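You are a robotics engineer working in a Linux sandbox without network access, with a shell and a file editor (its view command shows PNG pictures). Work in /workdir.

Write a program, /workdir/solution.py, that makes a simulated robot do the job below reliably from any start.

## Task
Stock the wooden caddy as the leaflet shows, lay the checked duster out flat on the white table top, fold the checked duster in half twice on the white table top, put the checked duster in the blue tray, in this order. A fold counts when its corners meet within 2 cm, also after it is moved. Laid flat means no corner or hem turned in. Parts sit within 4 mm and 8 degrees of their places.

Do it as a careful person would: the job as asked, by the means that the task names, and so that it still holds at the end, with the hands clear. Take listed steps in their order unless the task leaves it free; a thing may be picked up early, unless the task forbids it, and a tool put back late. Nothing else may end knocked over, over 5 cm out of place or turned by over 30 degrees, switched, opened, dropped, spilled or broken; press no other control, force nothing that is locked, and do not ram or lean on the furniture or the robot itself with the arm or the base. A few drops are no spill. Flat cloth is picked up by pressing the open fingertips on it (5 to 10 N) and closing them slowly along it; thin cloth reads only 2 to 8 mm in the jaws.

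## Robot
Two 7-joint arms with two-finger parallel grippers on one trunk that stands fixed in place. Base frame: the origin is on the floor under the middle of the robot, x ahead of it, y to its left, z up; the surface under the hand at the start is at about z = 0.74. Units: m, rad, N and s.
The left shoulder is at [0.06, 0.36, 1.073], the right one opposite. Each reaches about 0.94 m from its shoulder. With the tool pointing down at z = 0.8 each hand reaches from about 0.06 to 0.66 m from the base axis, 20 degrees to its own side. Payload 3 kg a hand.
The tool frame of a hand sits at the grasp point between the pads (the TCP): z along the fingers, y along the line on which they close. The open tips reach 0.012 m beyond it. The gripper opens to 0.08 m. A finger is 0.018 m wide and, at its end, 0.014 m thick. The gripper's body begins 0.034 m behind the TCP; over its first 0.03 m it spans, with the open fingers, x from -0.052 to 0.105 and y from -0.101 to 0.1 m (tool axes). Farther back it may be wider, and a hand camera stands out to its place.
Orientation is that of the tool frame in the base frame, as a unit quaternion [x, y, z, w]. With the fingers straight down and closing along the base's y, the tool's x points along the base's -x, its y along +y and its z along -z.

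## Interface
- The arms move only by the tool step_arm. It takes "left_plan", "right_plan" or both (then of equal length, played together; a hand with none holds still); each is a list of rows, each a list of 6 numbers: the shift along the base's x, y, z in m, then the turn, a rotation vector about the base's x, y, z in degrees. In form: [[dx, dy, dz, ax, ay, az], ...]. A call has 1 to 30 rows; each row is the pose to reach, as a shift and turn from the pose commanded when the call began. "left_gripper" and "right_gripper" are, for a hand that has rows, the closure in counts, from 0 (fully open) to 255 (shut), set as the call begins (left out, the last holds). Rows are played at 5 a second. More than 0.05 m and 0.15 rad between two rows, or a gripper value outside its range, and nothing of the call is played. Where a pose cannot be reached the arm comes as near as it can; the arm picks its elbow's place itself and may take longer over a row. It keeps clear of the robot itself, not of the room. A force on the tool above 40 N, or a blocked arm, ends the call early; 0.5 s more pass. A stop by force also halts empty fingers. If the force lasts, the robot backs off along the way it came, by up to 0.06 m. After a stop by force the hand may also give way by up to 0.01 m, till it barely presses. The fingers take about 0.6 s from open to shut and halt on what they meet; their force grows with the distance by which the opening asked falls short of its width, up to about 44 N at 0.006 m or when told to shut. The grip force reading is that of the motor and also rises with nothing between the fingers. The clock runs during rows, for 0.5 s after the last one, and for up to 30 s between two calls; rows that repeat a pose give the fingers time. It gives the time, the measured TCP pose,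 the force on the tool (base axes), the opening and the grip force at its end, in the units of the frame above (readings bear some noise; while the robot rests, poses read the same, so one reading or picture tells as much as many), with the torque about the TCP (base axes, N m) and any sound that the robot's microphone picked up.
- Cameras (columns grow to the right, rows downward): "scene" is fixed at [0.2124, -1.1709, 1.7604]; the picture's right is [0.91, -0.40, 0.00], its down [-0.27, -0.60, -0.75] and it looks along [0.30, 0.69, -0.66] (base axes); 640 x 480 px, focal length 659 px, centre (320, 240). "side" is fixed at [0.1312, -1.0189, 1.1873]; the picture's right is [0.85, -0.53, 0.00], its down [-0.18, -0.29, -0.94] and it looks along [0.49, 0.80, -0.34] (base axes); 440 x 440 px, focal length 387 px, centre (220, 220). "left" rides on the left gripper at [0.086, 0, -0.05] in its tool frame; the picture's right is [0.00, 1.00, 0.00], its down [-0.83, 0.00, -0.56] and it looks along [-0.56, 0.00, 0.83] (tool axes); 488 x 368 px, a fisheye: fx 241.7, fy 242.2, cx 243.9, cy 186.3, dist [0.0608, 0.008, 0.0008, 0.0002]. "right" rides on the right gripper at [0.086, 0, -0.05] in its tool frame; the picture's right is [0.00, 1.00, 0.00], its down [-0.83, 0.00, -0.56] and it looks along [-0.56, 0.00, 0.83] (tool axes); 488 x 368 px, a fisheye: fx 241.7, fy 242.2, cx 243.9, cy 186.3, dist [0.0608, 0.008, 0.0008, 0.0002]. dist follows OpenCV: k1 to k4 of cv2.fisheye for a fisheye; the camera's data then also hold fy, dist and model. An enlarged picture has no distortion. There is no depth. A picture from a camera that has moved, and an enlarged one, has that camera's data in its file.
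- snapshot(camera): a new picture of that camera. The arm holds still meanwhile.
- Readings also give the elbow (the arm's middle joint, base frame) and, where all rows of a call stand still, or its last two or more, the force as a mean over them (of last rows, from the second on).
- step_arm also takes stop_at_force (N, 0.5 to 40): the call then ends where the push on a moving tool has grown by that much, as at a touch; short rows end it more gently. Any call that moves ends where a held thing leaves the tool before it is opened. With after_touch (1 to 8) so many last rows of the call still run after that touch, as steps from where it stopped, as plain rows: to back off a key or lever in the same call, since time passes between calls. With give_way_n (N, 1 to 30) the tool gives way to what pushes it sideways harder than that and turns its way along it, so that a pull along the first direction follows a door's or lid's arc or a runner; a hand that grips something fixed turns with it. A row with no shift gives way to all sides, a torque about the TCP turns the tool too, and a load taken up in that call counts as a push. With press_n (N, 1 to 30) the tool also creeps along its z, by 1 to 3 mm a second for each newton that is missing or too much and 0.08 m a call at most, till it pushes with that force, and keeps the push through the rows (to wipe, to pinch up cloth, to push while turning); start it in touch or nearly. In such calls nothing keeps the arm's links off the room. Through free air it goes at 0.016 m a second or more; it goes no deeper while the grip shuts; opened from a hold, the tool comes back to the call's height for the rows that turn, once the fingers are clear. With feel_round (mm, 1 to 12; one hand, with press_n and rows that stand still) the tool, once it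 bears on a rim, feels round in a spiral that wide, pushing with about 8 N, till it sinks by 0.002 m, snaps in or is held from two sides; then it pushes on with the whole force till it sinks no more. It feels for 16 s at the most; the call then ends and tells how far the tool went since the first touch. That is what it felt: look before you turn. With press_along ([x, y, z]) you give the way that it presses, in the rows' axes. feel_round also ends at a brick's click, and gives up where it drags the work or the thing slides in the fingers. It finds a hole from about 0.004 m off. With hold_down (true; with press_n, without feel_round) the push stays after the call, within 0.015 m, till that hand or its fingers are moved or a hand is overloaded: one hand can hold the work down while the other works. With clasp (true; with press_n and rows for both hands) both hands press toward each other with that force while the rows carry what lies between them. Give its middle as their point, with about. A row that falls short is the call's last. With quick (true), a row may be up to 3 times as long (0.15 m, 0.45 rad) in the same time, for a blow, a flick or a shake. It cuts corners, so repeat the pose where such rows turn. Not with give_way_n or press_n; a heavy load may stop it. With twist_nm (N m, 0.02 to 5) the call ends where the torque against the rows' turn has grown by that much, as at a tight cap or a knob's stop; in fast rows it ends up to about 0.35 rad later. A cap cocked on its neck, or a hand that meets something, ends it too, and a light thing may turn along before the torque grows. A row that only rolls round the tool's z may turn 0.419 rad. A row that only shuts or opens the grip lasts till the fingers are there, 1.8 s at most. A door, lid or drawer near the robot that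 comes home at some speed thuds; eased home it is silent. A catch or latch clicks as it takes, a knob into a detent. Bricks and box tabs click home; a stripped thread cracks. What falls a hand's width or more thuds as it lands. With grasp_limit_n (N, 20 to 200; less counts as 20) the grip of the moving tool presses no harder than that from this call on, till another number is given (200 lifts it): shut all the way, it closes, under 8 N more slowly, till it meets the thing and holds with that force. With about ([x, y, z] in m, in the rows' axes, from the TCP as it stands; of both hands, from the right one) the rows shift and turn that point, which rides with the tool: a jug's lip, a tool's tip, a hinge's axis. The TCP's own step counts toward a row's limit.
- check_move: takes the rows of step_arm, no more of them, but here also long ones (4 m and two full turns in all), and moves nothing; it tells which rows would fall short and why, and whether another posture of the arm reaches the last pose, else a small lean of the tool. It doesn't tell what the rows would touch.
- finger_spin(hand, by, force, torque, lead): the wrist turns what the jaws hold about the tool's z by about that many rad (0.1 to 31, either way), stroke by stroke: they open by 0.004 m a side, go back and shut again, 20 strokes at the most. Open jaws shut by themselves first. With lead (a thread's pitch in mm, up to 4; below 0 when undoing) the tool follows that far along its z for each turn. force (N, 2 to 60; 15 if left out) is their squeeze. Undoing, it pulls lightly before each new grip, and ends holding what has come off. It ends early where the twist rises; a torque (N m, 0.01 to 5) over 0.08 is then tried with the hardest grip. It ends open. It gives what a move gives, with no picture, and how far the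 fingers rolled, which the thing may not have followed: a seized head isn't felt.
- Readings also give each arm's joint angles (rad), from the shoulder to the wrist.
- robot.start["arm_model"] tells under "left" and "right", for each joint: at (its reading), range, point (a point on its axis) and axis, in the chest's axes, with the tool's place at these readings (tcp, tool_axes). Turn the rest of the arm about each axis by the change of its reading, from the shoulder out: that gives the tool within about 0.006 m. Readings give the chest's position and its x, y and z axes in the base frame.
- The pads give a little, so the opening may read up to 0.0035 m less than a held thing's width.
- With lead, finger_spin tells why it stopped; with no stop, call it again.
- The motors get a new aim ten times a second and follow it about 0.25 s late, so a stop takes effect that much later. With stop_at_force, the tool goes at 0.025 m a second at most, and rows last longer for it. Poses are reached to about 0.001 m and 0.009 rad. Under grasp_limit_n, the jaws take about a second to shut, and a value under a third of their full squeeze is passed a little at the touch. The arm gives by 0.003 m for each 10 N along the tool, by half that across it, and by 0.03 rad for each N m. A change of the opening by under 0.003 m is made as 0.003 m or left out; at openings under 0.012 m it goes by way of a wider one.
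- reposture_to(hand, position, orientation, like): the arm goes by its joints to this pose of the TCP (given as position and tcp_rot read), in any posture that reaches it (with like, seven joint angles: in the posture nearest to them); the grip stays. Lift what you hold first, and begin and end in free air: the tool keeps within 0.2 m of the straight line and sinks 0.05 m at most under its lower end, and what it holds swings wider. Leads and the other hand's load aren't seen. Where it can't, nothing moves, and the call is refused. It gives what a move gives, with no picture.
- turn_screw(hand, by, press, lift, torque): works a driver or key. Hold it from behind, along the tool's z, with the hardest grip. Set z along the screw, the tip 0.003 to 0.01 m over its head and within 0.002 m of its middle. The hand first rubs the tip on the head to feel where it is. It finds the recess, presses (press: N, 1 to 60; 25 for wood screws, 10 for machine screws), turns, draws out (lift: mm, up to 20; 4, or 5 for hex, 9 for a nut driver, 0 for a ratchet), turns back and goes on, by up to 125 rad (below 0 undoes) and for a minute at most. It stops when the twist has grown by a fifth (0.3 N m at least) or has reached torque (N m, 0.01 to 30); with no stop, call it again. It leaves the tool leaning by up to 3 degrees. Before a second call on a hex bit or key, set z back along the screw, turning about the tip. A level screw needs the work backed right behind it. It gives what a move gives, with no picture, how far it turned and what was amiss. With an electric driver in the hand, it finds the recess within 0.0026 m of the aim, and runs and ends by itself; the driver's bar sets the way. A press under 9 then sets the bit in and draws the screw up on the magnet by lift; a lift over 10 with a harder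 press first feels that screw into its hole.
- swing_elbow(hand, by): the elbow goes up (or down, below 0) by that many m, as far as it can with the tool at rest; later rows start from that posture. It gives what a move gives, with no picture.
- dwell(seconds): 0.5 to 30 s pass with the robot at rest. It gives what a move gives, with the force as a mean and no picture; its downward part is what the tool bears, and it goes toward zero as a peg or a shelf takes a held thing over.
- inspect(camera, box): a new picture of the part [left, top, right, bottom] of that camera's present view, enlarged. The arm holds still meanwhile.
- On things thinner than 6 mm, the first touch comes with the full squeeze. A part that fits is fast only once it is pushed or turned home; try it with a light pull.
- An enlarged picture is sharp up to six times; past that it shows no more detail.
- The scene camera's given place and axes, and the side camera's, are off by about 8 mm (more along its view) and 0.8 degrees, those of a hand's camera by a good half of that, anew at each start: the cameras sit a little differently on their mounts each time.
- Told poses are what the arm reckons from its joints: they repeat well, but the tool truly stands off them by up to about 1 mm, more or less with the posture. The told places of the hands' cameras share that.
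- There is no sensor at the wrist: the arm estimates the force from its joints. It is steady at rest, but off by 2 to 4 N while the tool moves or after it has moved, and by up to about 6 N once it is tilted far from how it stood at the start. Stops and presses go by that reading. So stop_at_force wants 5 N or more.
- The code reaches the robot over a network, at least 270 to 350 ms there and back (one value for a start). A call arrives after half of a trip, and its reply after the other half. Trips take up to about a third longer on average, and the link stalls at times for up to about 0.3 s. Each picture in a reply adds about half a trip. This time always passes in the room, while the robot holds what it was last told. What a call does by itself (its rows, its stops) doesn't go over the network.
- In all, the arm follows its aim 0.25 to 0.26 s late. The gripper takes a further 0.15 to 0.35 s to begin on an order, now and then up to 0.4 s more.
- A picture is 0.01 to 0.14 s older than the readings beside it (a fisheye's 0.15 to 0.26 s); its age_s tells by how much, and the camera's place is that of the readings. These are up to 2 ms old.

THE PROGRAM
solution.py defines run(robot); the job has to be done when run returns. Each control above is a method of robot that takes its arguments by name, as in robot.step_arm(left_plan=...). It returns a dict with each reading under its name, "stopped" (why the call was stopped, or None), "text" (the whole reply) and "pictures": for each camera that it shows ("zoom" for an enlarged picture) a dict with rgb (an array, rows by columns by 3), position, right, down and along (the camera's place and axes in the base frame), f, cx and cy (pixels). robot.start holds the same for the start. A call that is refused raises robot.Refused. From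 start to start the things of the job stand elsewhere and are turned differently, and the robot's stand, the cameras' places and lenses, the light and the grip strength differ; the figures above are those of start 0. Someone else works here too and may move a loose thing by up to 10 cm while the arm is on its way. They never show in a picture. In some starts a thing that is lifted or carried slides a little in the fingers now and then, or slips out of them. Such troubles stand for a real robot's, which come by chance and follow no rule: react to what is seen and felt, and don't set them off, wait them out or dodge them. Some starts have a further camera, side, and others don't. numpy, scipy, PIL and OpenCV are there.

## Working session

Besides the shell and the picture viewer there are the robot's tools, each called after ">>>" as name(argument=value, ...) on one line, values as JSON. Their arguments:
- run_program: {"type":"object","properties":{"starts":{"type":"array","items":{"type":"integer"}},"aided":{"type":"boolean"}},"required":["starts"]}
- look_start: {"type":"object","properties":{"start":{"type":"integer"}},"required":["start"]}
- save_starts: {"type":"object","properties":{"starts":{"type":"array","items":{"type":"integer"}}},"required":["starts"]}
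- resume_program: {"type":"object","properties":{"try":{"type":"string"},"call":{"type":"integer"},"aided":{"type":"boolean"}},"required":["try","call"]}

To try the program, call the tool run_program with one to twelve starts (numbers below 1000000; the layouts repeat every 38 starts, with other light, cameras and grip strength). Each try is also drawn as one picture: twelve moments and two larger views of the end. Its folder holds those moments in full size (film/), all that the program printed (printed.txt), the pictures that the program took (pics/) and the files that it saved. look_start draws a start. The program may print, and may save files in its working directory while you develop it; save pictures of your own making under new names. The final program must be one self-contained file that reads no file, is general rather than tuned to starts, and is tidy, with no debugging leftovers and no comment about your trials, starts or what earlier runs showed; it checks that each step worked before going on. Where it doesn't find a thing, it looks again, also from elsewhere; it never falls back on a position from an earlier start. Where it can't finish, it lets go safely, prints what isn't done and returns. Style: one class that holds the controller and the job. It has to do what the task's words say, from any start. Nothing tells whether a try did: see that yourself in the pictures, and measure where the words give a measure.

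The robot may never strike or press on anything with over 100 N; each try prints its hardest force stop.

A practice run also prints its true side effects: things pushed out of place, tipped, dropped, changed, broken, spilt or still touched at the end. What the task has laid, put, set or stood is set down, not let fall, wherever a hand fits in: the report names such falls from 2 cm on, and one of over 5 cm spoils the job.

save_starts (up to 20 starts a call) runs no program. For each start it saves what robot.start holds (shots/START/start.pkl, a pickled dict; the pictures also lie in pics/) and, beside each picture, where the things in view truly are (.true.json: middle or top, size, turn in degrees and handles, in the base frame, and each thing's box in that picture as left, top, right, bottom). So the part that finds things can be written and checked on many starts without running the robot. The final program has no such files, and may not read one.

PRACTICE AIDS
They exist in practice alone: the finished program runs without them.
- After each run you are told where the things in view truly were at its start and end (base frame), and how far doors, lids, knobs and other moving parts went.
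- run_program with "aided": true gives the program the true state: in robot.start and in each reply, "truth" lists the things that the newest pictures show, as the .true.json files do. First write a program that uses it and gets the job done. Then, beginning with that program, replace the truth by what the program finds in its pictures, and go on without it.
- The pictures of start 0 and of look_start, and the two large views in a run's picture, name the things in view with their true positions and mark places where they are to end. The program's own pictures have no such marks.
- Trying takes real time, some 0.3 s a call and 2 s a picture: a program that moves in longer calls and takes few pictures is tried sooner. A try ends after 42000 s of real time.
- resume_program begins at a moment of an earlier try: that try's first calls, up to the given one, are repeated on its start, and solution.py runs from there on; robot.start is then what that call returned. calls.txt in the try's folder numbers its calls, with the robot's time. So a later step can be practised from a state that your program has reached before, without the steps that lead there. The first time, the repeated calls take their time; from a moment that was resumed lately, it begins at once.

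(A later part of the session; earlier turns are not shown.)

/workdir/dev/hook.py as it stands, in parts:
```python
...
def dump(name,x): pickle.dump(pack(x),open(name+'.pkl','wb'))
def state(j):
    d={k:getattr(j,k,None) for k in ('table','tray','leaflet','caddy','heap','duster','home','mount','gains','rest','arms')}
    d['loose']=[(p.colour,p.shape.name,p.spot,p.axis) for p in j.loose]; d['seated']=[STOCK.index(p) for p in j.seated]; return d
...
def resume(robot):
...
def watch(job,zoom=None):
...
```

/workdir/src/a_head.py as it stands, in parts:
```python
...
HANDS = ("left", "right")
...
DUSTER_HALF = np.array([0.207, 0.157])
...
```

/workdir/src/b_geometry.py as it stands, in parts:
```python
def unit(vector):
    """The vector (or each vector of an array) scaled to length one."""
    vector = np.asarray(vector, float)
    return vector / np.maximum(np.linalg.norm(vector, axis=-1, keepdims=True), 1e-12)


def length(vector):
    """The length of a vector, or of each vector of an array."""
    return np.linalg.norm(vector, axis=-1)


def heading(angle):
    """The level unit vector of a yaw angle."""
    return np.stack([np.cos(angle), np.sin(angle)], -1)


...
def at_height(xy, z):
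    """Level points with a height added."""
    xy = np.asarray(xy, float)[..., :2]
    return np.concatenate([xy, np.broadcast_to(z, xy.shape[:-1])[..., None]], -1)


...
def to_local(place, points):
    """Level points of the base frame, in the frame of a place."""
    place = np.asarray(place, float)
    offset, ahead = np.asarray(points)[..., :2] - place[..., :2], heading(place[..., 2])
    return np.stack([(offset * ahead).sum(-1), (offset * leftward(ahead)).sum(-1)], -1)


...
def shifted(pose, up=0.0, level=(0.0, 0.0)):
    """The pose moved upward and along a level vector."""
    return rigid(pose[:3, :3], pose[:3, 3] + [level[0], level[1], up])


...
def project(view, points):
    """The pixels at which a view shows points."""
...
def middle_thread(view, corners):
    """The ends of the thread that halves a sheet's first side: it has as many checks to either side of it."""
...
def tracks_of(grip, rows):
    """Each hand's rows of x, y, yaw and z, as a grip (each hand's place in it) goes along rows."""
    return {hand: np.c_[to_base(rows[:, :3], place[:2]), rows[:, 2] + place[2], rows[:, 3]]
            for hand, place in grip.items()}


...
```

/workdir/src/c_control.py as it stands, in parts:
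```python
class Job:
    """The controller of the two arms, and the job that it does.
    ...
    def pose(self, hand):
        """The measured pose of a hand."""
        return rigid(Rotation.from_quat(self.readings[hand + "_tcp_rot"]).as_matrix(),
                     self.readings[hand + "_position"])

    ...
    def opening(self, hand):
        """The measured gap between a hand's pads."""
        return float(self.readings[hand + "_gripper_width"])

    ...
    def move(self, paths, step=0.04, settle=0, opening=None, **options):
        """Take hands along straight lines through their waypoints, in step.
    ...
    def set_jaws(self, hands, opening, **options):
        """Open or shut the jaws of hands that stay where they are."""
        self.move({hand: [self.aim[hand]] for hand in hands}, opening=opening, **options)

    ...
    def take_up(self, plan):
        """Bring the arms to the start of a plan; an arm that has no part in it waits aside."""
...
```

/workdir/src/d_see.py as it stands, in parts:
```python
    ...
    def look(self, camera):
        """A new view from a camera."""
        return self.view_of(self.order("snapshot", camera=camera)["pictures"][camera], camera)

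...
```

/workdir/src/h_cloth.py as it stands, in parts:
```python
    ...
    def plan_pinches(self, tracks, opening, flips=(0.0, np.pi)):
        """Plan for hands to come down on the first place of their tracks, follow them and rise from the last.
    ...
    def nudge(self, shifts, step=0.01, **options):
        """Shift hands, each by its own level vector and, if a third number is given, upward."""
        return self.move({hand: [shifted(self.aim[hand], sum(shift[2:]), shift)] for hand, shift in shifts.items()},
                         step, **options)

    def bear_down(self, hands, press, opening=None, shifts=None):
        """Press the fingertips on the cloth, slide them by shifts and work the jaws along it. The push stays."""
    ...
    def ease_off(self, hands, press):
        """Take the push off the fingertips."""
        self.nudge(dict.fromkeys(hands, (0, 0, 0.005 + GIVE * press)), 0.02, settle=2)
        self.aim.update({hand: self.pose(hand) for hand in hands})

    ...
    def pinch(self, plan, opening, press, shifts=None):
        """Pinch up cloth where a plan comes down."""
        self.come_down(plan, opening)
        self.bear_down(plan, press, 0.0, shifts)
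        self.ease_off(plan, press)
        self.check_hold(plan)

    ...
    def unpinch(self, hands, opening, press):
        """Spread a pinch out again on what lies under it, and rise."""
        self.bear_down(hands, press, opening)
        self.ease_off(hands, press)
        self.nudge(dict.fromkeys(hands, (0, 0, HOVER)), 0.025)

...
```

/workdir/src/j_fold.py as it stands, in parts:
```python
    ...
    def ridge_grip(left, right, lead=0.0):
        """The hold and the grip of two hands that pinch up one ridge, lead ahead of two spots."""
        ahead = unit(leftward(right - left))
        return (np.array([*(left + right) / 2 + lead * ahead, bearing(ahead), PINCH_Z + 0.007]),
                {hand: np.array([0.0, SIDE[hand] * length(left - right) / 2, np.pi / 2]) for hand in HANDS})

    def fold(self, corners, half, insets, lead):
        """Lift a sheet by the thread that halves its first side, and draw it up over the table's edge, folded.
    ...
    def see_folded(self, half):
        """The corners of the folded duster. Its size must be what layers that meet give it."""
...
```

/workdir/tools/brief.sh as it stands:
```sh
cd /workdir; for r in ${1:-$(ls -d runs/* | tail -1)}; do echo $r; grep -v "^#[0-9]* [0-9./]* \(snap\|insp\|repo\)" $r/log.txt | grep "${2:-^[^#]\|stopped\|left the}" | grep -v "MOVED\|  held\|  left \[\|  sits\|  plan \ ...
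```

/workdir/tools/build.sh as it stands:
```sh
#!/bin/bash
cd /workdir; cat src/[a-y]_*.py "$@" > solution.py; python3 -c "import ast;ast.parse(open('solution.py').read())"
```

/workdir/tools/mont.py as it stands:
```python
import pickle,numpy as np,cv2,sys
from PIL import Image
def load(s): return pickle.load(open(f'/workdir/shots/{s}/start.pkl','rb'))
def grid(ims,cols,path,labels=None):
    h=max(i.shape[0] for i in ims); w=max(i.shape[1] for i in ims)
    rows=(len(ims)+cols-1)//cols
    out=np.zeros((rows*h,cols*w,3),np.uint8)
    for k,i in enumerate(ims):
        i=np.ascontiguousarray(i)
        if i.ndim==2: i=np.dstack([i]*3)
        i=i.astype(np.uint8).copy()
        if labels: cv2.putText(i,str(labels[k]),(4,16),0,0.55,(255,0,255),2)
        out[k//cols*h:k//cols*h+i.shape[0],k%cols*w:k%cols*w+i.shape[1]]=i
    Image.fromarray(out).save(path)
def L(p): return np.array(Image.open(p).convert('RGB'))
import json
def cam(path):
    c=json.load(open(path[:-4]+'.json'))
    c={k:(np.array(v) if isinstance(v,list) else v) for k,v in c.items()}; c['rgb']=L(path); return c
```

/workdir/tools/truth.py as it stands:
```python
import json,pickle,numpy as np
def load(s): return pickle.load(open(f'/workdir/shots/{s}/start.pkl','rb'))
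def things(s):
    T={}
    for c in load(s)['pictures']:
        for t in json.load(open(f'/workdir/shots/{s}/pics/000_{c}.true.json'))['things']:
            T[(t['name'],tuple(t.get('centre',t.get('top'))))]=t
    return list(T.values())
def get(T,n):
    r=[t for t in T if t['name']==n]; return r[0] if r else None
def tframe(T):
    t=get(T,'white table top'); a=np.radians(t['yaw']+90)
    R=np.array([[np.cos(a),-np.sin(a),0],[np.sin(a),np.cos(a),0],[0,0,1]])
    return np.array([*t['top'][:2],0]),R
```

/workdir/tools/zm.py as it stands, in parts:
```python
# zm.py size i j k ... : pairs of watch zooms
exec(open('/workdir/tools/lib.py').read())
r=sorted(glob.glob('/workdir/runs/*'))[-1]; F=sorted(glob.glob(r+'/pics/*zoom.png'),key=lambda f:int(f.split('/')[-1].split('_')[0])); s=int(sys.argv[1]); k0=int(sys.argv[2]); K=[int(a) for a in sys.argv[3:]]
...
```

View /workdir/view/a.png

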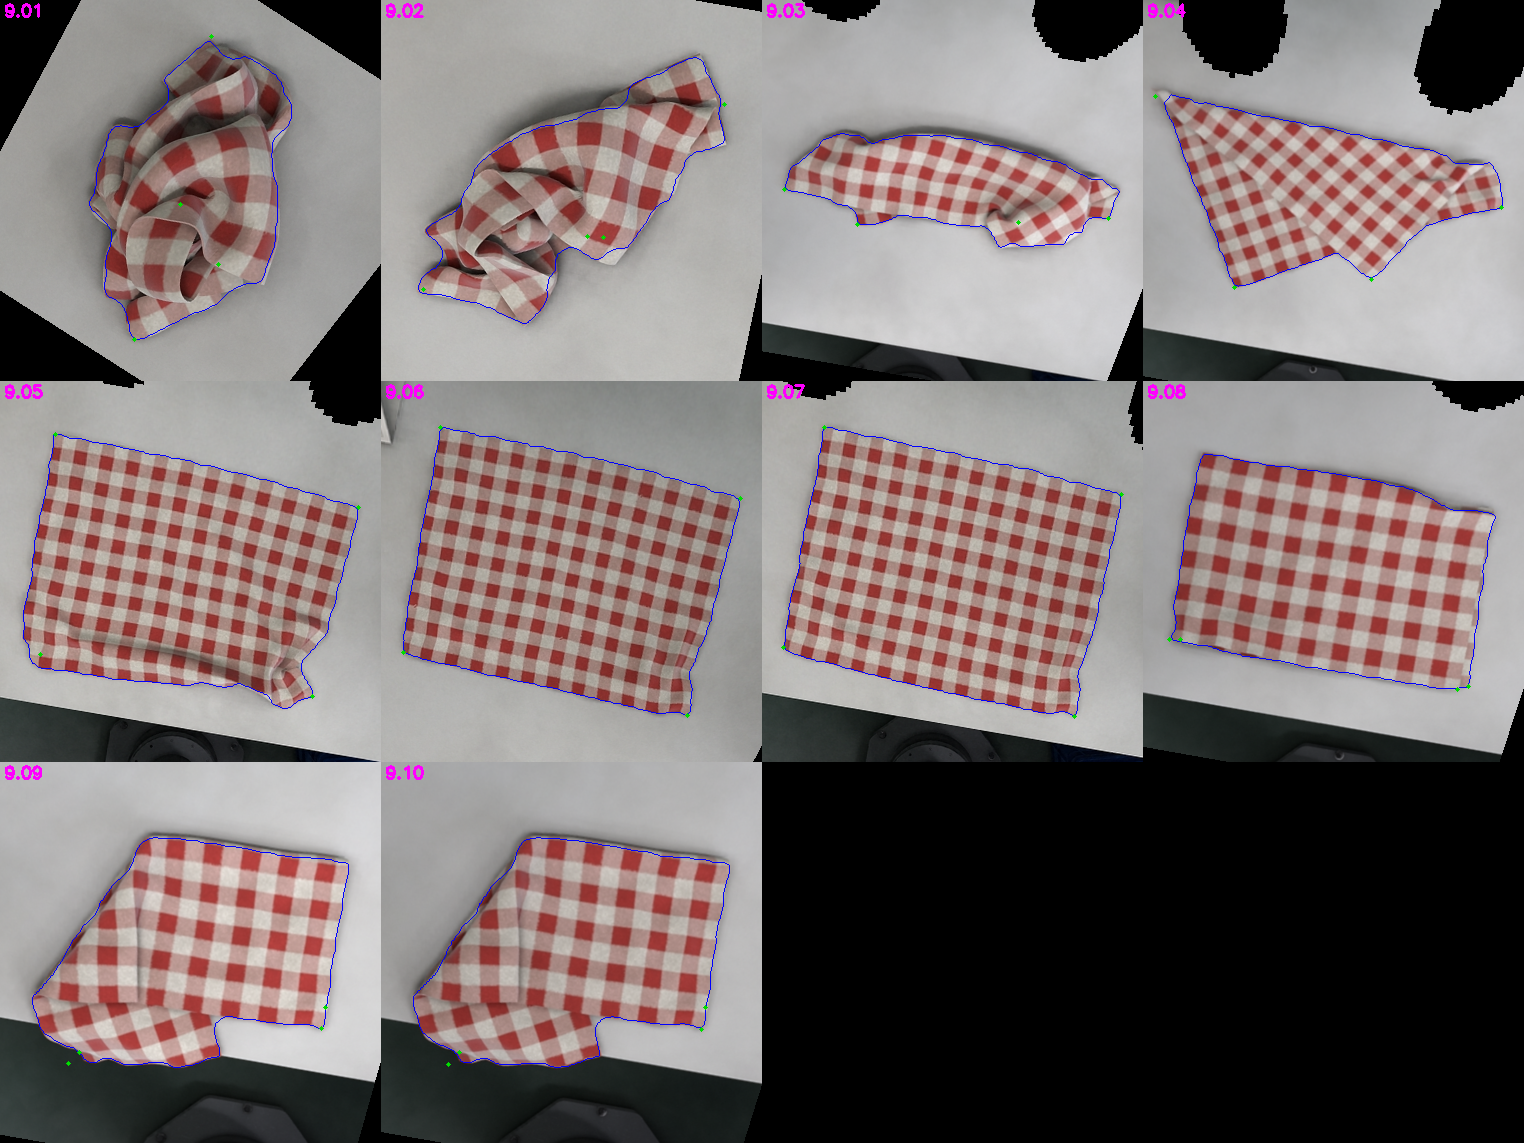

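```bash
cd /workdir; cat > tools/states.py <<'E'
# usage: states.py runs/xxx[:pklname][@call] ...  -> dev/states.py
import re,base64
exec(open('/workdir/tools/lib.py').read())
S={}
for a in sys.argv[1:]:
    a,_,n=a.partition('@'); a,_,name=a.partition(':'); log=open(a+'/log.txt').read()
    d=pickle.load(open(a+'/%s.pkl'%(name or 'state'),'rb'))
    if 'call' in d: n,d=d['call'],d['state']
    if name=='stocked': n=re.findall(r'STAGE stocked (\d+)',log)[0]
    if n: log=log[:log.find('\n#%d '%(int(n)+1))]; print(a,'call',n)
    key=sum((eval((re.findall(' %s n\\d+ p(\\[.*?\\])'%h,log) or ['[0,0,0]'])[-1]) for h in 'lr'),[])
    S[tuple(key)]=d
open('/workdir/dev/states.py','w').write('STATES=%r\n'%base64.b64encode(pickle.dumps(S)))
E
python3 tools/states.py runs/056_start9:dust08; cat tools/zm.py; ls runs/056_start9/pics | head -5
cat >> dev/hook.py <<'E'
def shot(job,size=0.25,cams=('scene',)):
    c=np.mean([job.pose(h)[:3,3] for h in HANDS if job.pose(h)[2,3]<1.0 or job.opening(h)<0.02] or [at_height(job.duster,0.8)],0)-[0,0,0.05]
    for cam in cams:
        if cam not in job.saved: job.saved[cam]=job.look(cam)
        v=job.saved[cam]; half=size*v['focal'][0]/length(c-v['frame'][:3,3])
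        Job.order(job,'inspect',camera=cam,box=np.round(np.clip(project(v,c)+[[-half],[half]],0,v['image'].shape[1::-1])).astype(int).ravel().tolist())
def film(job,size=0.22,cams=('scene',)):
    order=job.order
    def filmed(control,**a):
        r=order(control,**a)
        if control=='step_arm': shot(job,size,cams)
        return r
    job.order=filmed
E
cat > dev/c20.py <<'E'
def run(robot):
    job=resume(robot)
    try:
        C=job.see_folded(DUSTER_HALF[::-1]/[1,2]); film(job); watch(job,[104,78,384,358])
        C=job.fold(C,DUSTER_HALF/2,(0.015,0.036),0.006)
    except Exception: traceback.print_exc(file=sys.stdout)
    dump('state',state(job))
E
tools/build.sh dev/hook.py dev/states.py dev/c20.py
```

```text
runs/056_start9 call 339
# zm.py size i j k ... : pairs of watch zooms
exec(open('/workdir/tools/lib.py').read())
r=sorted(glob.glob('/workdir/runs/*'))[-1]; F=sorted(glob.glob(r+'/pics/*zoom.png'),key=lambda f:int(f.split('/')[-1].split('_')[0])); s=int(sys.argv[1]); k0=int(sys.argv[2]); K=[int(a) for a in sys.argv[3:]]
montage([cv2.resize(L(F[k0+2*k+h])[::-1,::-1],(s,s),interpolation=cv2.INTER_AREA) for h in (0,1) for k in K],len(K),'/workdir/view/a.png')
000_left.json
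000_left.png
000_right.json
000_right.png
000_scene.json
```

>>> resume_program(try="056_start9", call=339, aided=true)

```text
start 9: the program ran to its end; ended at 786 s after 52 calls; force stops 0; side effects: none; picture: runs/057_start9/film.png
truly, at the start (base frame, m): wooden caddy middle [0.754, 0.421, 0.78], turned -100.0 degrees; white sleeving spool middle [0.493, 0.24, 0.762], turned 59.0 degrees; red sleeving spool middle [0.796, 0.601, 0.762], turned -95.0 degrees; yellow sleeving spool middle [0.563, 0.366, 0.762], turned -11.0 degrees; green sleeving spool middle [0.821, 0.662, 0.762], turned 83.0 degrees; blue terminal pot middle [0.582, 0.149, 0.764], turned -54.0 degrees; red terminal pot middle [0.607, 0.231, 0.764], turned -29.0 degrees; yellow terminal pot middle [0.646, 0.518, 0.764], turned -71.0 degrees; amber tape roll middle [0.547, 0.494, 0.749], turned 128.0 degrees; amber tape roll middle [0.699, 0.629, 0.749], turned 83.0 degrees; amber tape roll middle [0.559, 0.646, 0.749], turned 144.0 degrees; checked duster middle [0.671, -0.024, 0.767], its own corners [[0.57, 0.008, 0.741], [0.669, -0.025, 0.741], [0.791, -0.048, 0.741], [0.625, -0.053, 0.761]], 16% lying open; white table top top [0.734, 0.011, 0.74], turned -100.0 degrees; tray top [0.637, -0.398, 0.744], turned -128.0 degrees
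truly, at the end (base frame, m): wooden caddy middle [0.754, 0.422, 0.78], turned -100.0 degrees; white sleeving spool middle [0.805, 0.507, 0.78], turned 89.0 degrees; red sleeving spool middle [0.795, 0.446, 0.78], turned -105.0 degrees; yellow sleeving spool middle [0.785, 0.385, 0.78], turned -11.0 degrees; green sleeving spool middle [0.774, 0.325, 0.78], turned -127.0 degrees; blue terminal pot middle [0.742, 0.519, 0.77], turned -24.0 degrees; red terminal pot middle [0.732, 0.464, 0.77], turned 81.0 degrees; yellow terminal pot middle [0.723, 0.409, 0.77], turned -121.0 degrees; amber tape roll middle [0.708, 0.341, 0.767], turned -12.0 degrees; amber tape roll middle [0.709, 0.34, 0.805], turned 43.0 degrees; amber tape roll middle [0.708, 0.34, 0.786], turned 94.0 degrees; checked duster middle [0.475, 0.072, 0.742], its own corners [[0.397, 0.168, 0.67], [0.369, 0.186, 0.697], [0.406, -0.069, 0.744], [0.425, -0.064, 0.741]], 38% lying open; white table top top [0.734, 0.011, 0.74], turned -100.0 degrees; tray top [0.497, -0.498, 0.744], turned -100.0 degrees; blue tray middle [0.497, -0.498, 0.757], turned -100.0 degrees
```

```bash
cd /workdir; tools/brief.sh; ls runs/057*/pics
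```

```text
runs/057_start9
  DUSTER 1 [[0.419, -0.141], [0.469, 0.166], [0.469, 0.178], [0.416, -0.129]] adj [311.  12. 312.  13.] 0.763 0.49
  excess [10.5298 -5.0892  9.4008  2.9902]
  lay 2.17 left right [ 0.5599 -0.0005 -0.1682] True 2.6
  W11 [[160, -81, -20], [-151, -89, -13], [-162, -91, -16], [149, -86, -16]] 0.763 z0.761 [0.0704, 0.0696]
  W14 [[160, -80, -17], [-150, -89, -10], [-162, -92, -13], [149, -86, -13]] 0.762 z0.758 [0.0704, 0.0696]
  W17 [[131, -89, -17], [-124, -89, -10], [-136, -91, -11], [120, -92, -13]] 0.764 z0.758 [0.0108, 0.012]
  W20 [[138, -84, -22], [-129, -88, -16], [-141, -90, -17], [126, -89, -18]] 0.769 z0.763 [0.0104, 0.012]
  W23 [[131, 81, -185], [31, 125, -175], [-8, -90, -155], [8, -82, -138]] 0.931 z0.926 [0.0104, 0.012]
  W26 [[-194, 141, -94], [-220, 154, -68], [-141, -93, -22], [-123, -85, -25]] 0.771 z0.766 [0.0104, 0.012]
  W29 [[-189, 139, -96], [-219, 152, -70], [-140, -93, -22], [-122, -85, -25]] 0.768 z0.766 [0.0248, 0.024]
  W32 [[-189, 138, -102], [-220, 151, -75], [-140, -94, -28], [-122, -86, -31]] 0.764 z0.772 [0.0244, 0.024]
  W35 [[-239, 139, -102], [-269, 152, -75], [-190, -93, -28], [-172, -85, -31]] 0.764 z0.772 [0.0244, 0.024]
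  W38 [[-239, 139, -183], [-270, 152, -156], [-190, -93, -109], [-172, -85, -112]] 0.764 z0.853 [0.0244, 0.024]
  DUSTER 2 [[0.397, 0.168], [0.369, 0.186], [0.406, -0.069], [0.425, -0.064]] adj [ 43. 262.  20. 244.] 0.764 0.38
  excess [-44.73    57.9972  81.3896 136.5979]
Traceback (most recent call last):
  File "solution.py", line 2262, in run
    C=job.fold(C,DUSTER_HALF/2,(0.015,0.036),0.006)
  File "solution.py", line 2045, in fold
    return self.see_folded(half)
           ~~~~~~~~~~~~~~~^^^^^^
  File "solution.py", line 2053, in see_folded
    raise RuntimeError("its corners do not meet")
RuntimeError: its corners do not meet
388_zoom.json
388_zoom.png
390_left.json
390_left.png
391_zoom.json
391_zoom.png
397_scene.json
397_scene.png
398_zoom.json
398_zoom.png
399_zoom.json
399_zoom.png
400_zoom.json
400_zoom.png
402_zoom.json
402_zoom.png
403_zoom.json
403_zoom.png
404_zoom.json
404_zoom.png
406_zoom.json
406_zoom.png
407_zoom.json
407_zoom.png
408_zoom.json
408_zoom.png
410_zoom.json
410_zoom.png
411_zoom.json
411_zoom.png
412_zoom.json
412_zoom.png
414_zoom.json
414_zoom.png
415_zoom.json
415_zoom.png
416_zoom.json
416_zoom.png
418_zoom.json
418_zoom.png
419_zoom.json
419_zoom.png
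420_zoom.json
420_zoom.png
422_zoom.json
422_zoom.png
423_zoom.json
423_zoom.png
424_zoom.json
424_zoom.png
426_zoom.json
426_zoom.png
427_zoom.json
427_zoom.png
428_zoom.json
428_zoom.png
430_zoom.json
430_zoom.png
431_zoom.json
431_zoom.png
432_zoom.json
432_zoom.png
435_zoom.json
435_zoom.png
436_zoom.json
436_zoom.png
437_zoom.json
437_zoom.png
440_left.json
440_left.png
441_zoom.json
441_zoom.png
```

```bash
cd /workdir; cat > tools/pz.py <<'E'
# pz.py size cols n n n ... : zoom pictures by number of the last run (or env R)
exec(open('/workdir/tools/lib.py').read())
import os
r=os.environ.get('R') or sorted(glob.glob('/workdir/runs/*'))[-1]; s=int(sys.argv[1])
montage([cv2.resize(L(glob.glob(r+'/pics/%03d_*.png'%int(n))[0]),(s,s),interpolation=cv2.INTER_AREA) for n in sys.argv[3:]],int(sys.argv[2]),'/workdir/view/a.png')
E
python3 tools/pz.py 400 3 410 411 412 414 415 416
```

```text
(no output)
```

View /workdir/view/a.png

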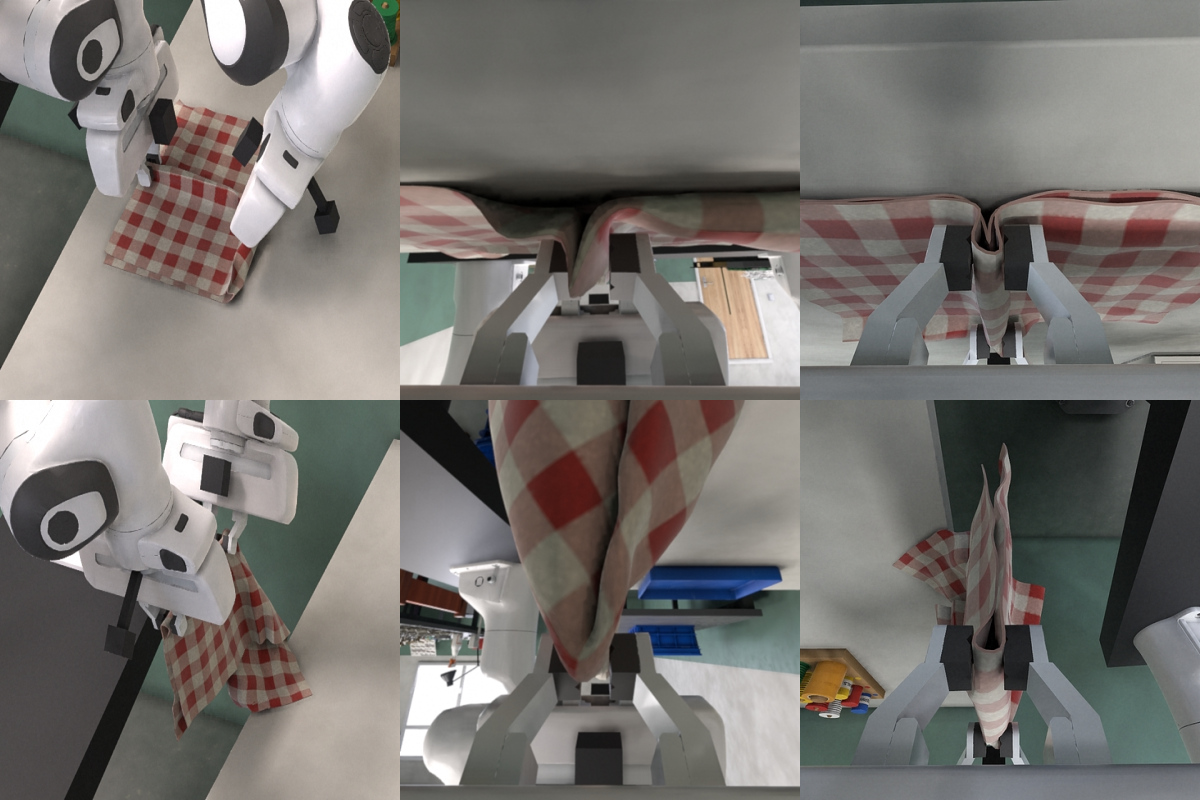

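```bash
cd /workdir; cat > dev/c21.py <<'E'
def run(robot):
    job=resume(robot)
    try:
        for span in (0.08,0.07):
          C=job.see_folded(DUSTER_HALF[::-1]/[1,2])
          near, far = sorted(middle_thread(job.duster_view, C), key=lambda end: end @ heading(job.table[2]))
          spots=[near + 0.015 * unit(far - near), far - 0.036 * unit(far - near)]
          for lead in (0.006,0.003,0,-0.003,-0.006,-0.009,-0.012):
            hold,grip=job.ridge_grip(*spots[::-1],lead)
            plan=job.plan_pinches(tracks_of(grip,hold[None]),span)
            job.pinch(plan,span,10); w=[job.opening(h) for h in HANDS]
            job.order('inspect',camera='right',box=[184,178,304,298]); D=np.array(job.truth['checked duster']['own_corners'])
            print('span',span,'lead',lead,w,np.round(to_local(hold[:3],D)[:,0]*1000))
            job.unpinch(plan,span,10)
    except Exception: traceback.print_exc(file=sys.stdout)
    dump('state',state(job))
E
tools/build.sh dev/hook.py dev/states.py dev/c21.py
```

```text
(no output)
```

>>> resume_program(try="056_start9", call=339, aided=true)

```text
start 9: the program ran to its end; ended at 858 s after 75 calls; force stops 0; side effects: none; picture: runs/058_start9/film.png
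truly, at the start (base frame, m): wooden caddy middle [0.754, 0.421, 0.78], turned -100.0 degrees; white sleeving spool middle [0.493, 0.24, 0.762], turned 59.0 degrees; red sleeving spool middle [0.796, 0.601, 0.762], turned -95.0 degrees; yellow sleeving spool middle [0.563, 0.366, 0.762], turned -11.0 degrees; green sleeving spool middle [0.821, 0.662, 0.762], turned 83.0 degrees; blue terminal pot middle [0.582, 0.149, 0.764], turned -54.0 degrees; red terminal pot middle [0.607, 0.231, 0.764], turned -29.0 degrees; yellow terminal pot middle [0.646, 0.518, 0.764], turned -71.0 degrees; amber tape roll middle [0.547, 0.494, 0.749], turned 128.0 degrees; amber tape roll middle [0.699, 0.629, 0.749], turned 83.0 degrees; amber tape roll middle [0.559, 0.646, 0.749], turned 144.0 degrees; checked duster middle [0.671, -0.024, 0.767], its own corners [[0.57, 0.008, 0.741], [0.669, -0.025, 0.741], [0.791, -0.048, 0.741], [0.625, -0.053, 0.761]], 16% lying open; white table top top [0.734, 0.011, 0.74], turned -100.0 degrees; tray top [0.637, -0.398, 0.744], turned -128.0 degrees
truly, at the end (base frame, m): wooden caddy middle [0.754, 0.422, 0.78], turned -100.0 degrees; white sleeving spool middle [0.805, 0.507, 0.78], turned 89.0 degrees; red sleeving spool middle [0.795, 0.446, 0.78], turned -105.0 degrees; yellow sleeving spool middle [0.785, 0.385, 0.78], turned -11.0 degrees; green sleeving spool middle [0.774, 0.325, 0.78], turned -127.0 degrees; blue terminal pot middle [0.742, 0.519, 0.77], turned -24.0 degrees; red terminal pot middle [0.732, 0.464, 0.77], turned 81.0 degrees; yellow terminal pot middle [0.723, 0.409, 0.77], turned -121.0 degrees; amber tape roll middle [0.708, 0.341, 0.767], turned -12.0 degrees; amber tape roll middle [0.709, 0.34, 0.805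], turned 43.0 degrees; amber tape roll middle [0.708, 0.34, 0.786], turned 94.0 degrees; checked duster middle [0.543, 0.014, 0.743], its own corners [[0.429, -0.136, 0.741], [0.47, 0.172, 0.747], [0.47, 0.181, 0.746], [0.424, -0.123, 0.745]], 50% lying open; white table top top [0.734, 0.011, 0.74], turned -100.0 degrees; tray top [0.497, -0.498, 0.744], turned -100.0 degrees
```

```bash
cd /workdir; tools/brief.sh; ls runs/058*/pics | grep zoom.png | tr '\n' ' '
```

```text
runs/058_start9
  DUSTER 1 [[0.419, -0.141], [0.469, 0.166], [0.469, 0.178], [0.416, -0.129]] adj [311.  12. 312.  13.] 0.763 0.49
  excess [11.0285 -4.8136  9.9271  2.7384]
span 0.08 lead 0.006 [0.0068, 0.0056] [ 123. -117. -127.  111.]
span 0.08 lead 0.003 [0.0032, 0.0136] [ 140. -120. -129.  129.]
span 0.08 lead 0 [0.0116, 0.0136] [ 142. -119. -128.  130.]
span 0.08 lead -0.003 [0.0108, 0.0044] [ 141. -116. -126.  126.]
span 0.08 lead -0.006 [0.012, 0.0136] [ 139. -120. -128.  127.]
span 0.08 lead -0.009 [0.012, 0.0044] [ 139. -116. -125.  125.]
span 0.08 lead -0.012 [0.0036, 0.0136] [ 144. -121. -129.  131.]
Traceback (most recent call last):
  File "solution.py", line 2262, in run
    C=job.see_folded(DUSTER_HALF[::-1]/[1,2])
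  File "solution.py", line 2049, in see_folded
    corners = corners_of(self.see_duster(), half)
                         ~~~~~~~~~~~~~~~^^
  File "solution.py", line 1680, in see_duster
    view = self.look_at(self.duster, 0.46, slant=0.15, yaw=self.table[2] + turn)
  File "solution.py", line 940, in look_at
    self.take_up(plans[np.argmin(costs)])
    ~~~~~~~~~~~~^^^^^^^^^^^^^^^^^^^^^^^^^
  File "solution.py", line 871, in take_up
    self.park(hand)
    ~~~~~~~~~^^^^^^
  File "solution.py", line 687, in park
    self.travel([(hand, self.rest[hand])])
    ~~~~~~~~~~~^^^^^^^^^^^^^^^^^^^^^^^^^^^
  File "solution.py", line 658, in travel
    raise RuntimeError("the arms have no free way")
RuntimeError: the arms have no free way
389_zoom.png 392_zoom.png 401_zoom.png 411_zoom.png 421_zoom.png 431_zoom.png 442_zoom.png 452_zoom.png 463_zoom.png 
```

```bash
cd /workdir; python3 tools/pz.py 330 4 401 411 421 431; grep "^#" runs/058*/log.txt | sed -n '8,22p;72,80p' | cut -c1-190
```

```text
#8 734.6/12 step  l n6 p[0.6045, -0.0133, 0.7615] f[1.6, 0.8, -0.9] w0.08 r n6 p[0.4521, 0.0163, 0.761] f[0.6, -1.2, -0.6] w0.0796  
#9 736.4/16 step  l n5 p[0.6056, -0.014, 0.7556] f[0.5, 1.6, 9.0] w0.08 r n5 p[0.4524, 0.0164, 0.7569] f[-0.7, -3.7, 11.6] w0.0796  press_n 
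#10 739.2/26 step  l n1 p[0.6057, -0.0138, 0.7557] f[-0.6, 2.4, 11.5] w0.0076 r n1 p[0.4524, 0.0167, 0.757] f[0.4, -2.7, 11.0] w0.006  press_n 
#11 740.6/30 step  l n3 p[0.6041, -0.0133, 0.7605] f[1.7, 0.6, 0.1] w0.0068 r n3 p[0.4527, 0.0153, 0.7624] f[0.0, -1.8, -0.6] w0.0056  
#12 740.6/32 insp right  
#13 743.0/38 step  l n5 p[0.605, -0.0136, 0.7557] f[0.0, 1.6, 10.4] w0.0068 r n5 p[0.4528, 0.0158, 0.7571] f[-0.6, -3.3, 10.2] w0.0056  press_n 
#14 744.8/44 step  l n1 p[0.605, -0.0144, 0.7556] f[1.3, -1.1, 7.9] w0.0792 r n1 p[0.4521, 0.0169, 0.7571] f[0.2, -1.2, 10.0] w0.0792  press_n 
#15 746.2/47 step  l n3 p[0.6041, -0.0134, 0.762] f[0.3, -0.5, -0.2] w0.08 r n3 p[0.452, 0.0154, 0.7626] f[0.1, -1.0, -0.1] w0.0796  
#16 747.8/48 step  l n4 p[0.6041, -0.0132, 0.8412] f[2.0, 1.3, -1.7] w0.08 r n4 p[0.452, 0.0154, 0.8426] f[-1.4, -2.4, -0.4] w0.0796  
#17 750.0/50 step  l n6 p[0.6055, -0.0098, 0.7605] f[0.7, -0.4, 0.5] w0.08 r n6 p[0.4527, 0.0188, 0.7616] f[-0.5, -2.1, -0.8] w0.0796  
#18 751.8/53 step  l n5 p[0.6064, -0.0109, 0.7556] f[1.0, 0.8, 10.0] w0.08 r n5 p[0.4532, 0.0192, 0.7571] f[-1.2, -4.7, 11.5] w0.08  press_n 
#19 757.7/74 step  l n1 p[0.6065, -0.0101, 0.7556] f[1.3, 2.0, 9.9] w0.0064 r n1 p[0.4534, 0.0194, 0.7572] f[-1.7, -1.3, 9.9] w0.014  press_n 
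#20 759.7/80 step  l n3 p[0.6049, -0.0099, 0.7611] f[1.2, 0.1, -0.7] w0.0032 r n3 p[0.4532, 0.019, 0.7626] f[-0.8, -2.4, -1.0] w0.0136  
#21 759.7/82 insp right  
#22 762.1/87 step  l n5 p[0.6058, -0.0104, 0.756] f[0.0, 1.2, 10.5] w0.0032 r n5 p[0.453, 0.0191, 0.757] f[-1.1, -2.2, 9.1] w0.0136  press_n 
#72 852.7/285 step  l n5 p[0.6087, 0.0035, 0.7557] f[-0.5, 2.1, 11.0] w0.0036 r n5 p[0.4558, 0.0339, 0.757] f[0.4, -3.4, 12.6] w0.0136  press_n 
#73 854.6/291 step  l n1 p[0.6083, 0.0026, 0.7557] f[2.0, -1.9, 8.2] w0.0784 r n1 p[0.4555, 0.0355, 0.7571] f[-1.5, -0.7, 9.9] w0.0792  press_n 
#74 856.0/294 step  l n3 p[0.6078, 0.0045, 0.7603] f[2.9, -0.6, -0.2] w0.0796 r n3 p[0.4558, 0.0335, 0.763] f[-1.8, -2.0, -0.1] w0.08  
#75 857.7/295 step  l n4 p[0.6076, 0.0048, 0.8402] f[2.7, 1.7, 0.0] w0.0796 r n4 p[0.4554, 0.0331, 0.8427] f[-0.4, -0.7, -1.0] w0.08  
```

View /workdir/view/a.png

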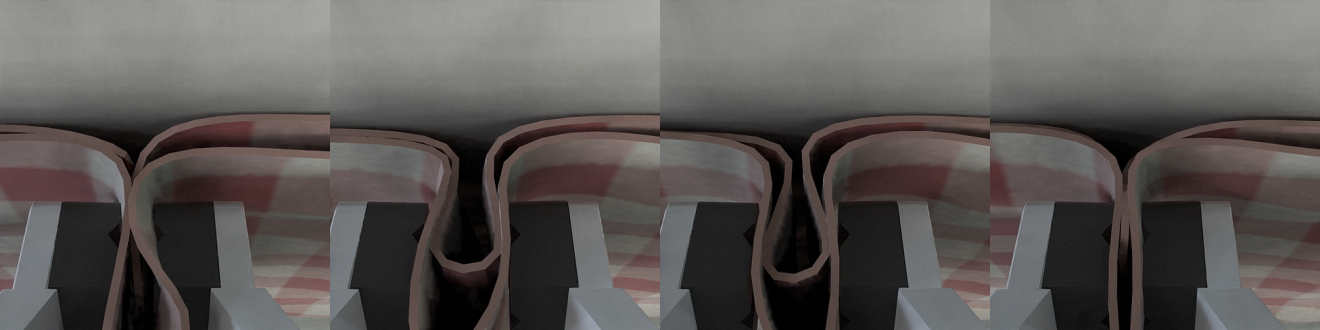

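```bash
cd /workdir; cat > dev/c21.py <<'E'
def run(robot):
    job=resume(robot)
    try:
        C=job.see_folded(DUSTER_HALF[::-1]/[1,2])
        near, far = sorted(middle_thread(job.duster_view, C), key=lambda end: end @ heading(job.table[2]))
        spots=[near + 0.015 * unit(far - near), far - 0.036 * unit(far - near)]
        push = {"press_along": [0, 0, -1]}
        for span,press,slow,yaw in [(0.08,5,0,0),(0.08,16,0,0),(0.08,8,1,0),(0.08,8,0,0.25),(0.055,8,0,0),(0.04,8,0,0),(0.03,8,0,0)]:
          W=[]
          for lead in (0.004,0,-0.004):
            hold,grip=job.ridge_grip(*spots[::-1],lead)
            for h in grip: grip[h][2]+=yaw
            plan=job.plan_pinches(tracks_of(grip,hold[None]),span)
            if plan is None: continue
            if job.pose('left')[2,3]>0.9: job.take_up(plan)
            job.move({hand: [shifted(way["path"][1], up) for up in (0.04,0.014, 0.005, 0.0)] for hand, way in plan.items()}, 0.025, opening=span)
            job.bear_down(plan,press)
            for o in np.arange(span-0.008,0.012,-0.008) if slow else (): job.set_jaws(plan,o,press_n=press,**push)
            job.set_jaws(plan,0,press_n=press,grasp_limit_n=200,**push); job.ease_off(plan,press)
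            w=[round(1000*job.opening(h),1) for h in HANDS]
            job.order('inspect',camera='right',box=[174,178,314,318]); D=np.array(job.truth['checked duster']['own_corners'])
            W.append((w,np.round(to_local(hold[:3],D)[:,0]*1000).astype(int).tolist()))
            job.bear_down(plan,press,span); job.ease_off(plan,press); job.nudge(dict.fromkeys(plan,(0,0,0.02)))
          print(span,press,slow,yaw,W)
    except Exception: traceback.print_exc(file=sys.stdout)
    dump('state',state(job))
E
tools/build.sh dev/hook.py dev/states.py dev/c21.py
```

```text
(no output)
```

>>> resume_program(try="056_start9", call=339, aided=true)

```text
start 9: the program ran to its end; ended at 1149 s after 220 calls; force stops 1, the hardest at 46 N; side effects: none; picture: runs/059_start9/film.png
truly, at the start (base frame, m): wooden caddy middle [0.754, 0.421, 0.78], turned -100.0 degrees; white sleeving spool middle [0.493, 0.24, 0.762], turned 59.0 degrees; red sleeving spool middle [0.796, 0.601, 0.762], turned -95.0 degrees; yellow sleeving spool middle [0.563, 0.366, 0.762], turned -11.0 degrees; green sleeving spool middle [0.821, 0.662, 0.762], turned 83.0 degrees; blue terminal pot middle [0.582, 0.149, 0.764], turned -54.0 degrees; red terminal pot middle [0.607, 0.231, 0.764], turned -29.0 degrees; yellow terminal pot middle [0.646, 0.518, 0.764], turned -71.0 degrees; amber tape roll middle [0.547, 0.494, 0.749], turned 128.0 degrees; amber tape roll middle [0.699, 0.629, 0.749], turned 83.0 degrees; amber tape roll middle [0.559, 0.646, 0.749], turned 144.0 degrees; checked duster middle [0.671, -0.024, 0.767], its own corners [[0.57, 0.008, 0.741], [0.669, -0.025, 0.741], [0.791, -0.048, 0.741], [0.625, -0.053, 0.761]], 16% lying open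; white table top top [0.734, 0.011, 0.74], turned -100.0 degrees; tray top [0.637, -0.398, 0.744], turned -128.0 degrees
truly, at the end (base frame, m): wooden caddy middle [0.754, 0.422, 0.78], turned -100.0 degrees; white sleeving spool middle [0.805, 0.507, 0.78], turned 89.0 degrees; red sleeving spool middle [0.795, 0.446, 0.78], turned -105.0 degrees; yellow sleeving spool middle [0.785, 0.385, 0.78], turned -11.0 degrees; green sleeving spool middle [0.774, 0.325, 0.78], turned -127.0 degrees; blue terminal pot middle [0.742, 0.519, 0.77], turned -24.0 degrees; red terminal pot middle [0.732, 0.464, 0.77], turned 81.0 degrees; yellow terminal pot middle [0.723, 0.409, 0.77], turned -121.0 degrees; amber tape roll middle [0.708, 0.341, 0.767], turned -12.0 degrees; amber tape roll middle [0.709, 0.34, 0.805], turned 43.0 degrees; amber tape roll middle [0.708, 0.34, 0.786], turned 94.0 degrees; checked duster middle [0.564, -0.004, 0.744], its own corners [[0.455, -0.155, 0.741], [0.488, 0.153, 0.747], [0.487, 0.152, 0.748], [0.443, -0.121, 0.744]], 47% lying open; white table top top [0.734, 0.011, 0.74], turned -100.0 degrees; tray top [0.497, -0.498, 0.744], turned -100.0 degrees
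```

```bash
cd /workdir; tools/brief.sh; python3 tools/pz.py 230 6 $(ls runs/059*/pics | grep zoom.png | cut -c1-3 | tail -n +3)
```

```text
runs/059_start9
  DUSTER 1 [[0.419, -0.141], [0.469, 0.166], [0.469, 0.178], [0.416, -0.129]] adj [311.  12. 312.  13.] 0.763 0.49
  excess [ 9.8767 -4.9046  9.7258  2.7545]
0.08 5 0 0 [([3.6, 4.8], [137, -118, -127, 125]), ([4.4, 13.2], [141, -119, -127, 130]), ([3.2, 4.4], [139, -102, -109, 125])]
0.08 16 0 0 [([8.0, 4.0], [139, -117, -121, 126]), ([6.4, 7.2], [137, -104, -112, 126]), ([3.6, 6.8], [140, -99, -104, 128])]
#71 859.1/342 step  l n1 p[0.606, -0.0125, 0.7562] f[3.2, -0.4, 0.8] w0.0148 r n1 p[0.4528, 0.019, 0.7575] f[-0.9, -2.2, 2.2] w0.0132  press_n stopped in row 1 (right hand): the he
0.08 8 1 0 [([3.2, 13.2], [141, -116, -111, 128]), ([3.6, 4.0], [141, -113, -111, 127]), ([3.2, 4.4], [139, -113, -110, 126])]
0.08 8 0 0.25 [([3.6, 3.2], [127, -127, -125, 122]), ([3.2, 4.4], [137, -125, -124, 125]), ([4.4, 3.6], [136, -124, -124, 118])]
0.055 8 0 0 [([3.6, 4.0], [138, -124, -123, 124]), ([3.2, 4.4], [152, -124, -126, 136]), ([3.2, 11.2], [157, -121, -128, 141])]
0.04 8 0 0 [([2.4, 2.8], [155, -139, -141, 138]), ([2.4, 11.2], [160, -124, -126, 144]), ([3.2, 2.4], [166, -128, -127, 148])]
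#214 1140.8/1028 step  l n1 p[0.6079, -0.0044, 0.7564] f[2.8, 0.8, 2.6] w0.0036 r n1 p[0.4542, 0.0252, 0.7548] f[0.1, -2.6, 0.0] w0.0016  press_n stopped in row 1 (right hand): the
0.03 8 0 0 [([2.4, 2.0], [167, -140, -139, 145]), ([2.4, 1.6], [173, -138, -138, 146]), ([2.4, 1.6], [177, -134, -134, 150])]
```

View /workdir/view/a.png

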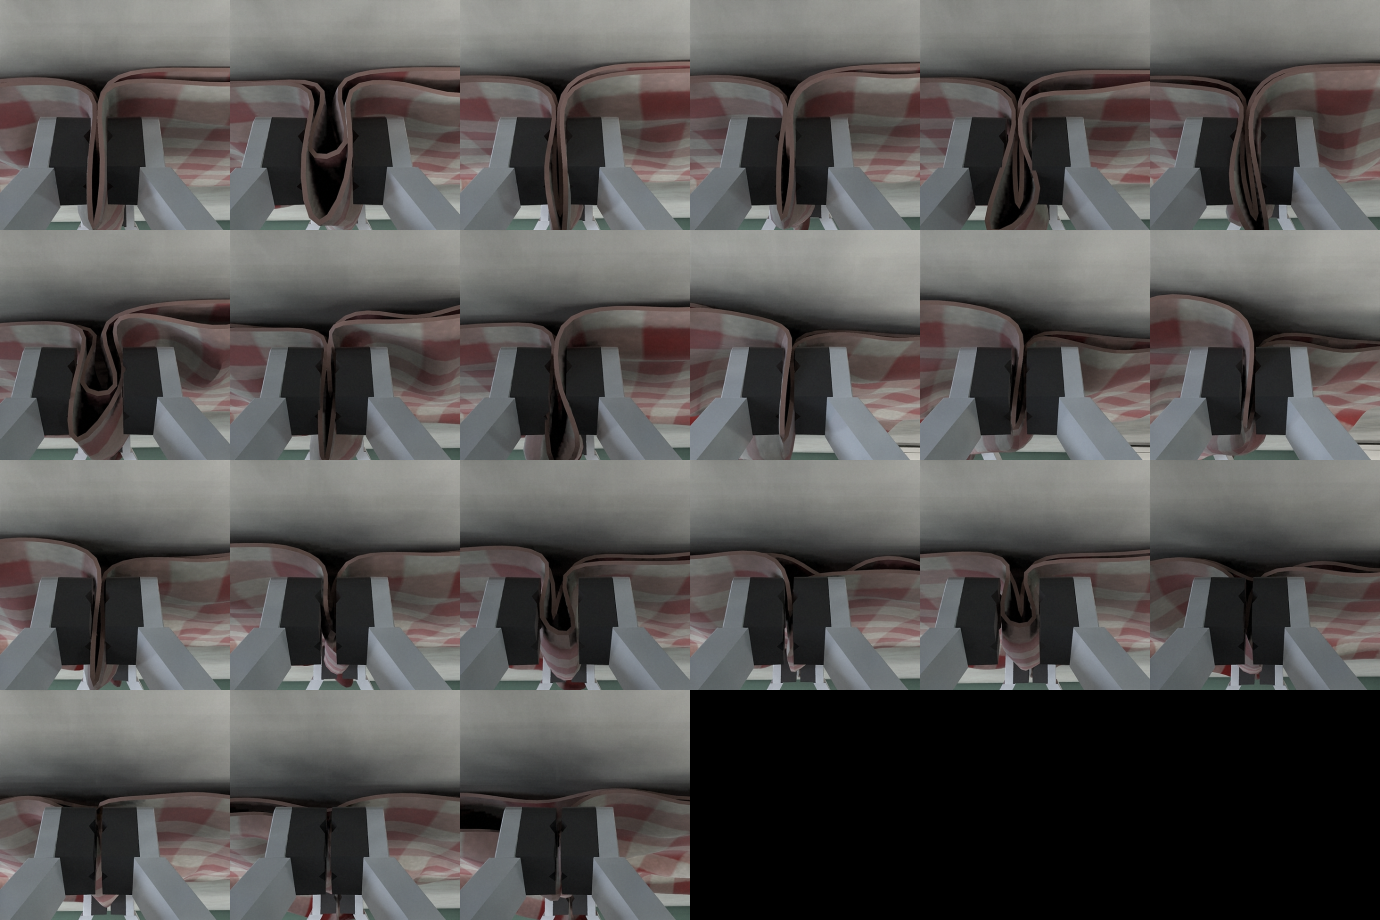

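```bash
cd /workdir; cat tools/lib.py; grep -n "snapshot" runs/056_start1/calls.txt | sed -n '40,46p' | cut -c1-150; ls runs/056_start1/pics | grep png | tr '\n' ' ' | cut -c1-1500
```

```text
import sys,glob,types,pickle,time; sys.path.insert(0,'/workdir/tools')
import numpy as np, cv2
import truth as TR
from mont import grid as montage, L
np.set_printoptions(precision=4,suppress=True,linewidth=170)
exec(''.join(open(f).read() for f in sorted(glob.glob('/workdir/src/[a-y]_*.py'))))
def job(s):
    return Job(types.SimpleNamespace(start=TR.load(s)))
def start_views(j): return [j.view_of(p,c) for c,p in j.robot.start['pictures'].items()]
def u8(im): return np.nan_to_num(im).clip(0,255).astype(np.uint8)
def topshow(im): return np.ascontiguousarray(u8(im).swapaxes(0,1)[::-1,::-1])
def unpack(x):
    if isinstance(x,dict): return {k:(v.astype(np.float32) if k in('image','whole') else unpack(v)) for k,v in x.items()}
    if isinstance(x,(list,tuple)): return [unpack(v) for v in x]
    return x
def undump(p): return unpack(pickle.load(open(p,'rb')))
class Fake:
    """kinematic stand-in for the robot"""
    class Refused(Exception): pass
    def __init__(s,n): s.start=TR.load(n); s.job=None; s.n=0
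    def put(s,h,q):
        T=s.job.flange(h,q[None])[0]; return {h+'_position':T[:3,3],h+'_tcp_rot':Rotation.from_matrix(T[:3,:3]).as_quat(),h+'_joint angles':q,'stopped':None,'text':''}
    def reposture_to(s,hand,like,**k): s.n+=1; return s.put(hand,np.array(like))
    def snapshot(s,camera): return {'pictures':{camera:s.start['pictures'][camera]}}
    def step_arm(s,**a):
        r={}
        for h in HANDS:
            if h+'_plan' in a:
                q=s.job.joints(h)[None]; T=s.job.aim[h]
                for row in a[h+'_plan']:
                    q,ok=s.job.solve(h,q,rigid(Rotation.from_rotvec(row[3:],degrees=True).as_matrix()@T[:3,:3],T[:3,3]+row[:3])[None],3)
                r.update(s.put(h,q[0]))
                if h+'_gripper' in a: r[h+'_gripper_width']=max(0.003,0.08*(1-a[h+'_gripper']/255))
        return r
def fake(n):
    r=Fake(n); r.job=Job(r); return r.job

def recal(j,S,more=()):
    for h in HANDS:
        V,c=S[h]; j.mount[h]=np.eye(4)
        for v in V: j.remount(v)
        j.fit_mount(h,V,j.track_features(V,c))
    for v in [*S['survey'],*more]: j.remount(v)

def truth_job(s):
    j=fake(s); T=TR.things(s); V=start_views(j)
    def pl(n):
        t=TR.get(T,n); return np.array([*t.get('centre',t.get('top'))[:2],np.radians(t['yaw']+90)])
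    j.table=pl('white table top'); j.tray=pl('tray'); j.find_leaflet(V)
    for h in HANDS: j.park(h)
    j.caddy=pl('wooden caddy')
    for t in T:
        for sh in (SPOOL,POT,ROLL):
            if sh.name in t['name']: j.loose.append(Part(t['name'].split()[0],sh,at_height(t['centre'],TABLE_Z)))
    j.T=T
    return j
exec(open('/workdir/dev/hook.py').read())
132:132 224.6 s snapshot
137:137 232.1 s snapshot
138:138 232.7 s snapshot
141:141 237.5 s snapshot
144:144 244.5 s snapshot
146:146 247.9 s snapshot
149:149 254.8 s snapshot
000_left.png 000_right.png 000_scene.png 000_side.png 005_left.png 007_left.png 009_left.png 012_left.png 014_left.png 017_left.png 019_left.png 023_right.png 026_right.png 028_right.png 031_right.png 033_right.png 036_right.png 038_right.png 041_right.png 043_right.png 047_left.png 050_left.png 051_scene.png 054_left.png 062_left.png 068_left.png 071_left.png 078_left.png 085_left.png 087_left.png 094_left.png 102_left.png 104_left.png 111_left.png 117_left.png 120_left.png 122_left.png 130_left.png 136_left.png 138_left.png 145_left.png 152_left.png 154_left.png 161_left.png 167_left.png 168_scene.png 171_left.png 174_right.png 177_right.png 180_left.png 182_left.png 185_left.png 186_zoom.png 188_left.png 189_zoom.png 191_left.png 192_zoom.png 195_left.png 206_left.png 212_left.png 218_left.png 219_scene.png 222_left.png 225_right.png 228_right.png 232_left.png 234_left.png 236_left.png 237_zoom.png 239_left.png 241_zoom.png 243_left.png 244_zoom.png 246_left.png 258_left.png 265_left.png 270_left.png 272_left.png 279_left.png 284_left.png 286_left.png 293_left.png 298_left.png 300_left.png 307_left.png 310_right.png 312_right.png 315_left.png 317_left.png 319_left.png 325_left.png 328_right.png 338_right.png 340_right.png 341_zoom.png 355_right.png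 356_zoom.png 
```

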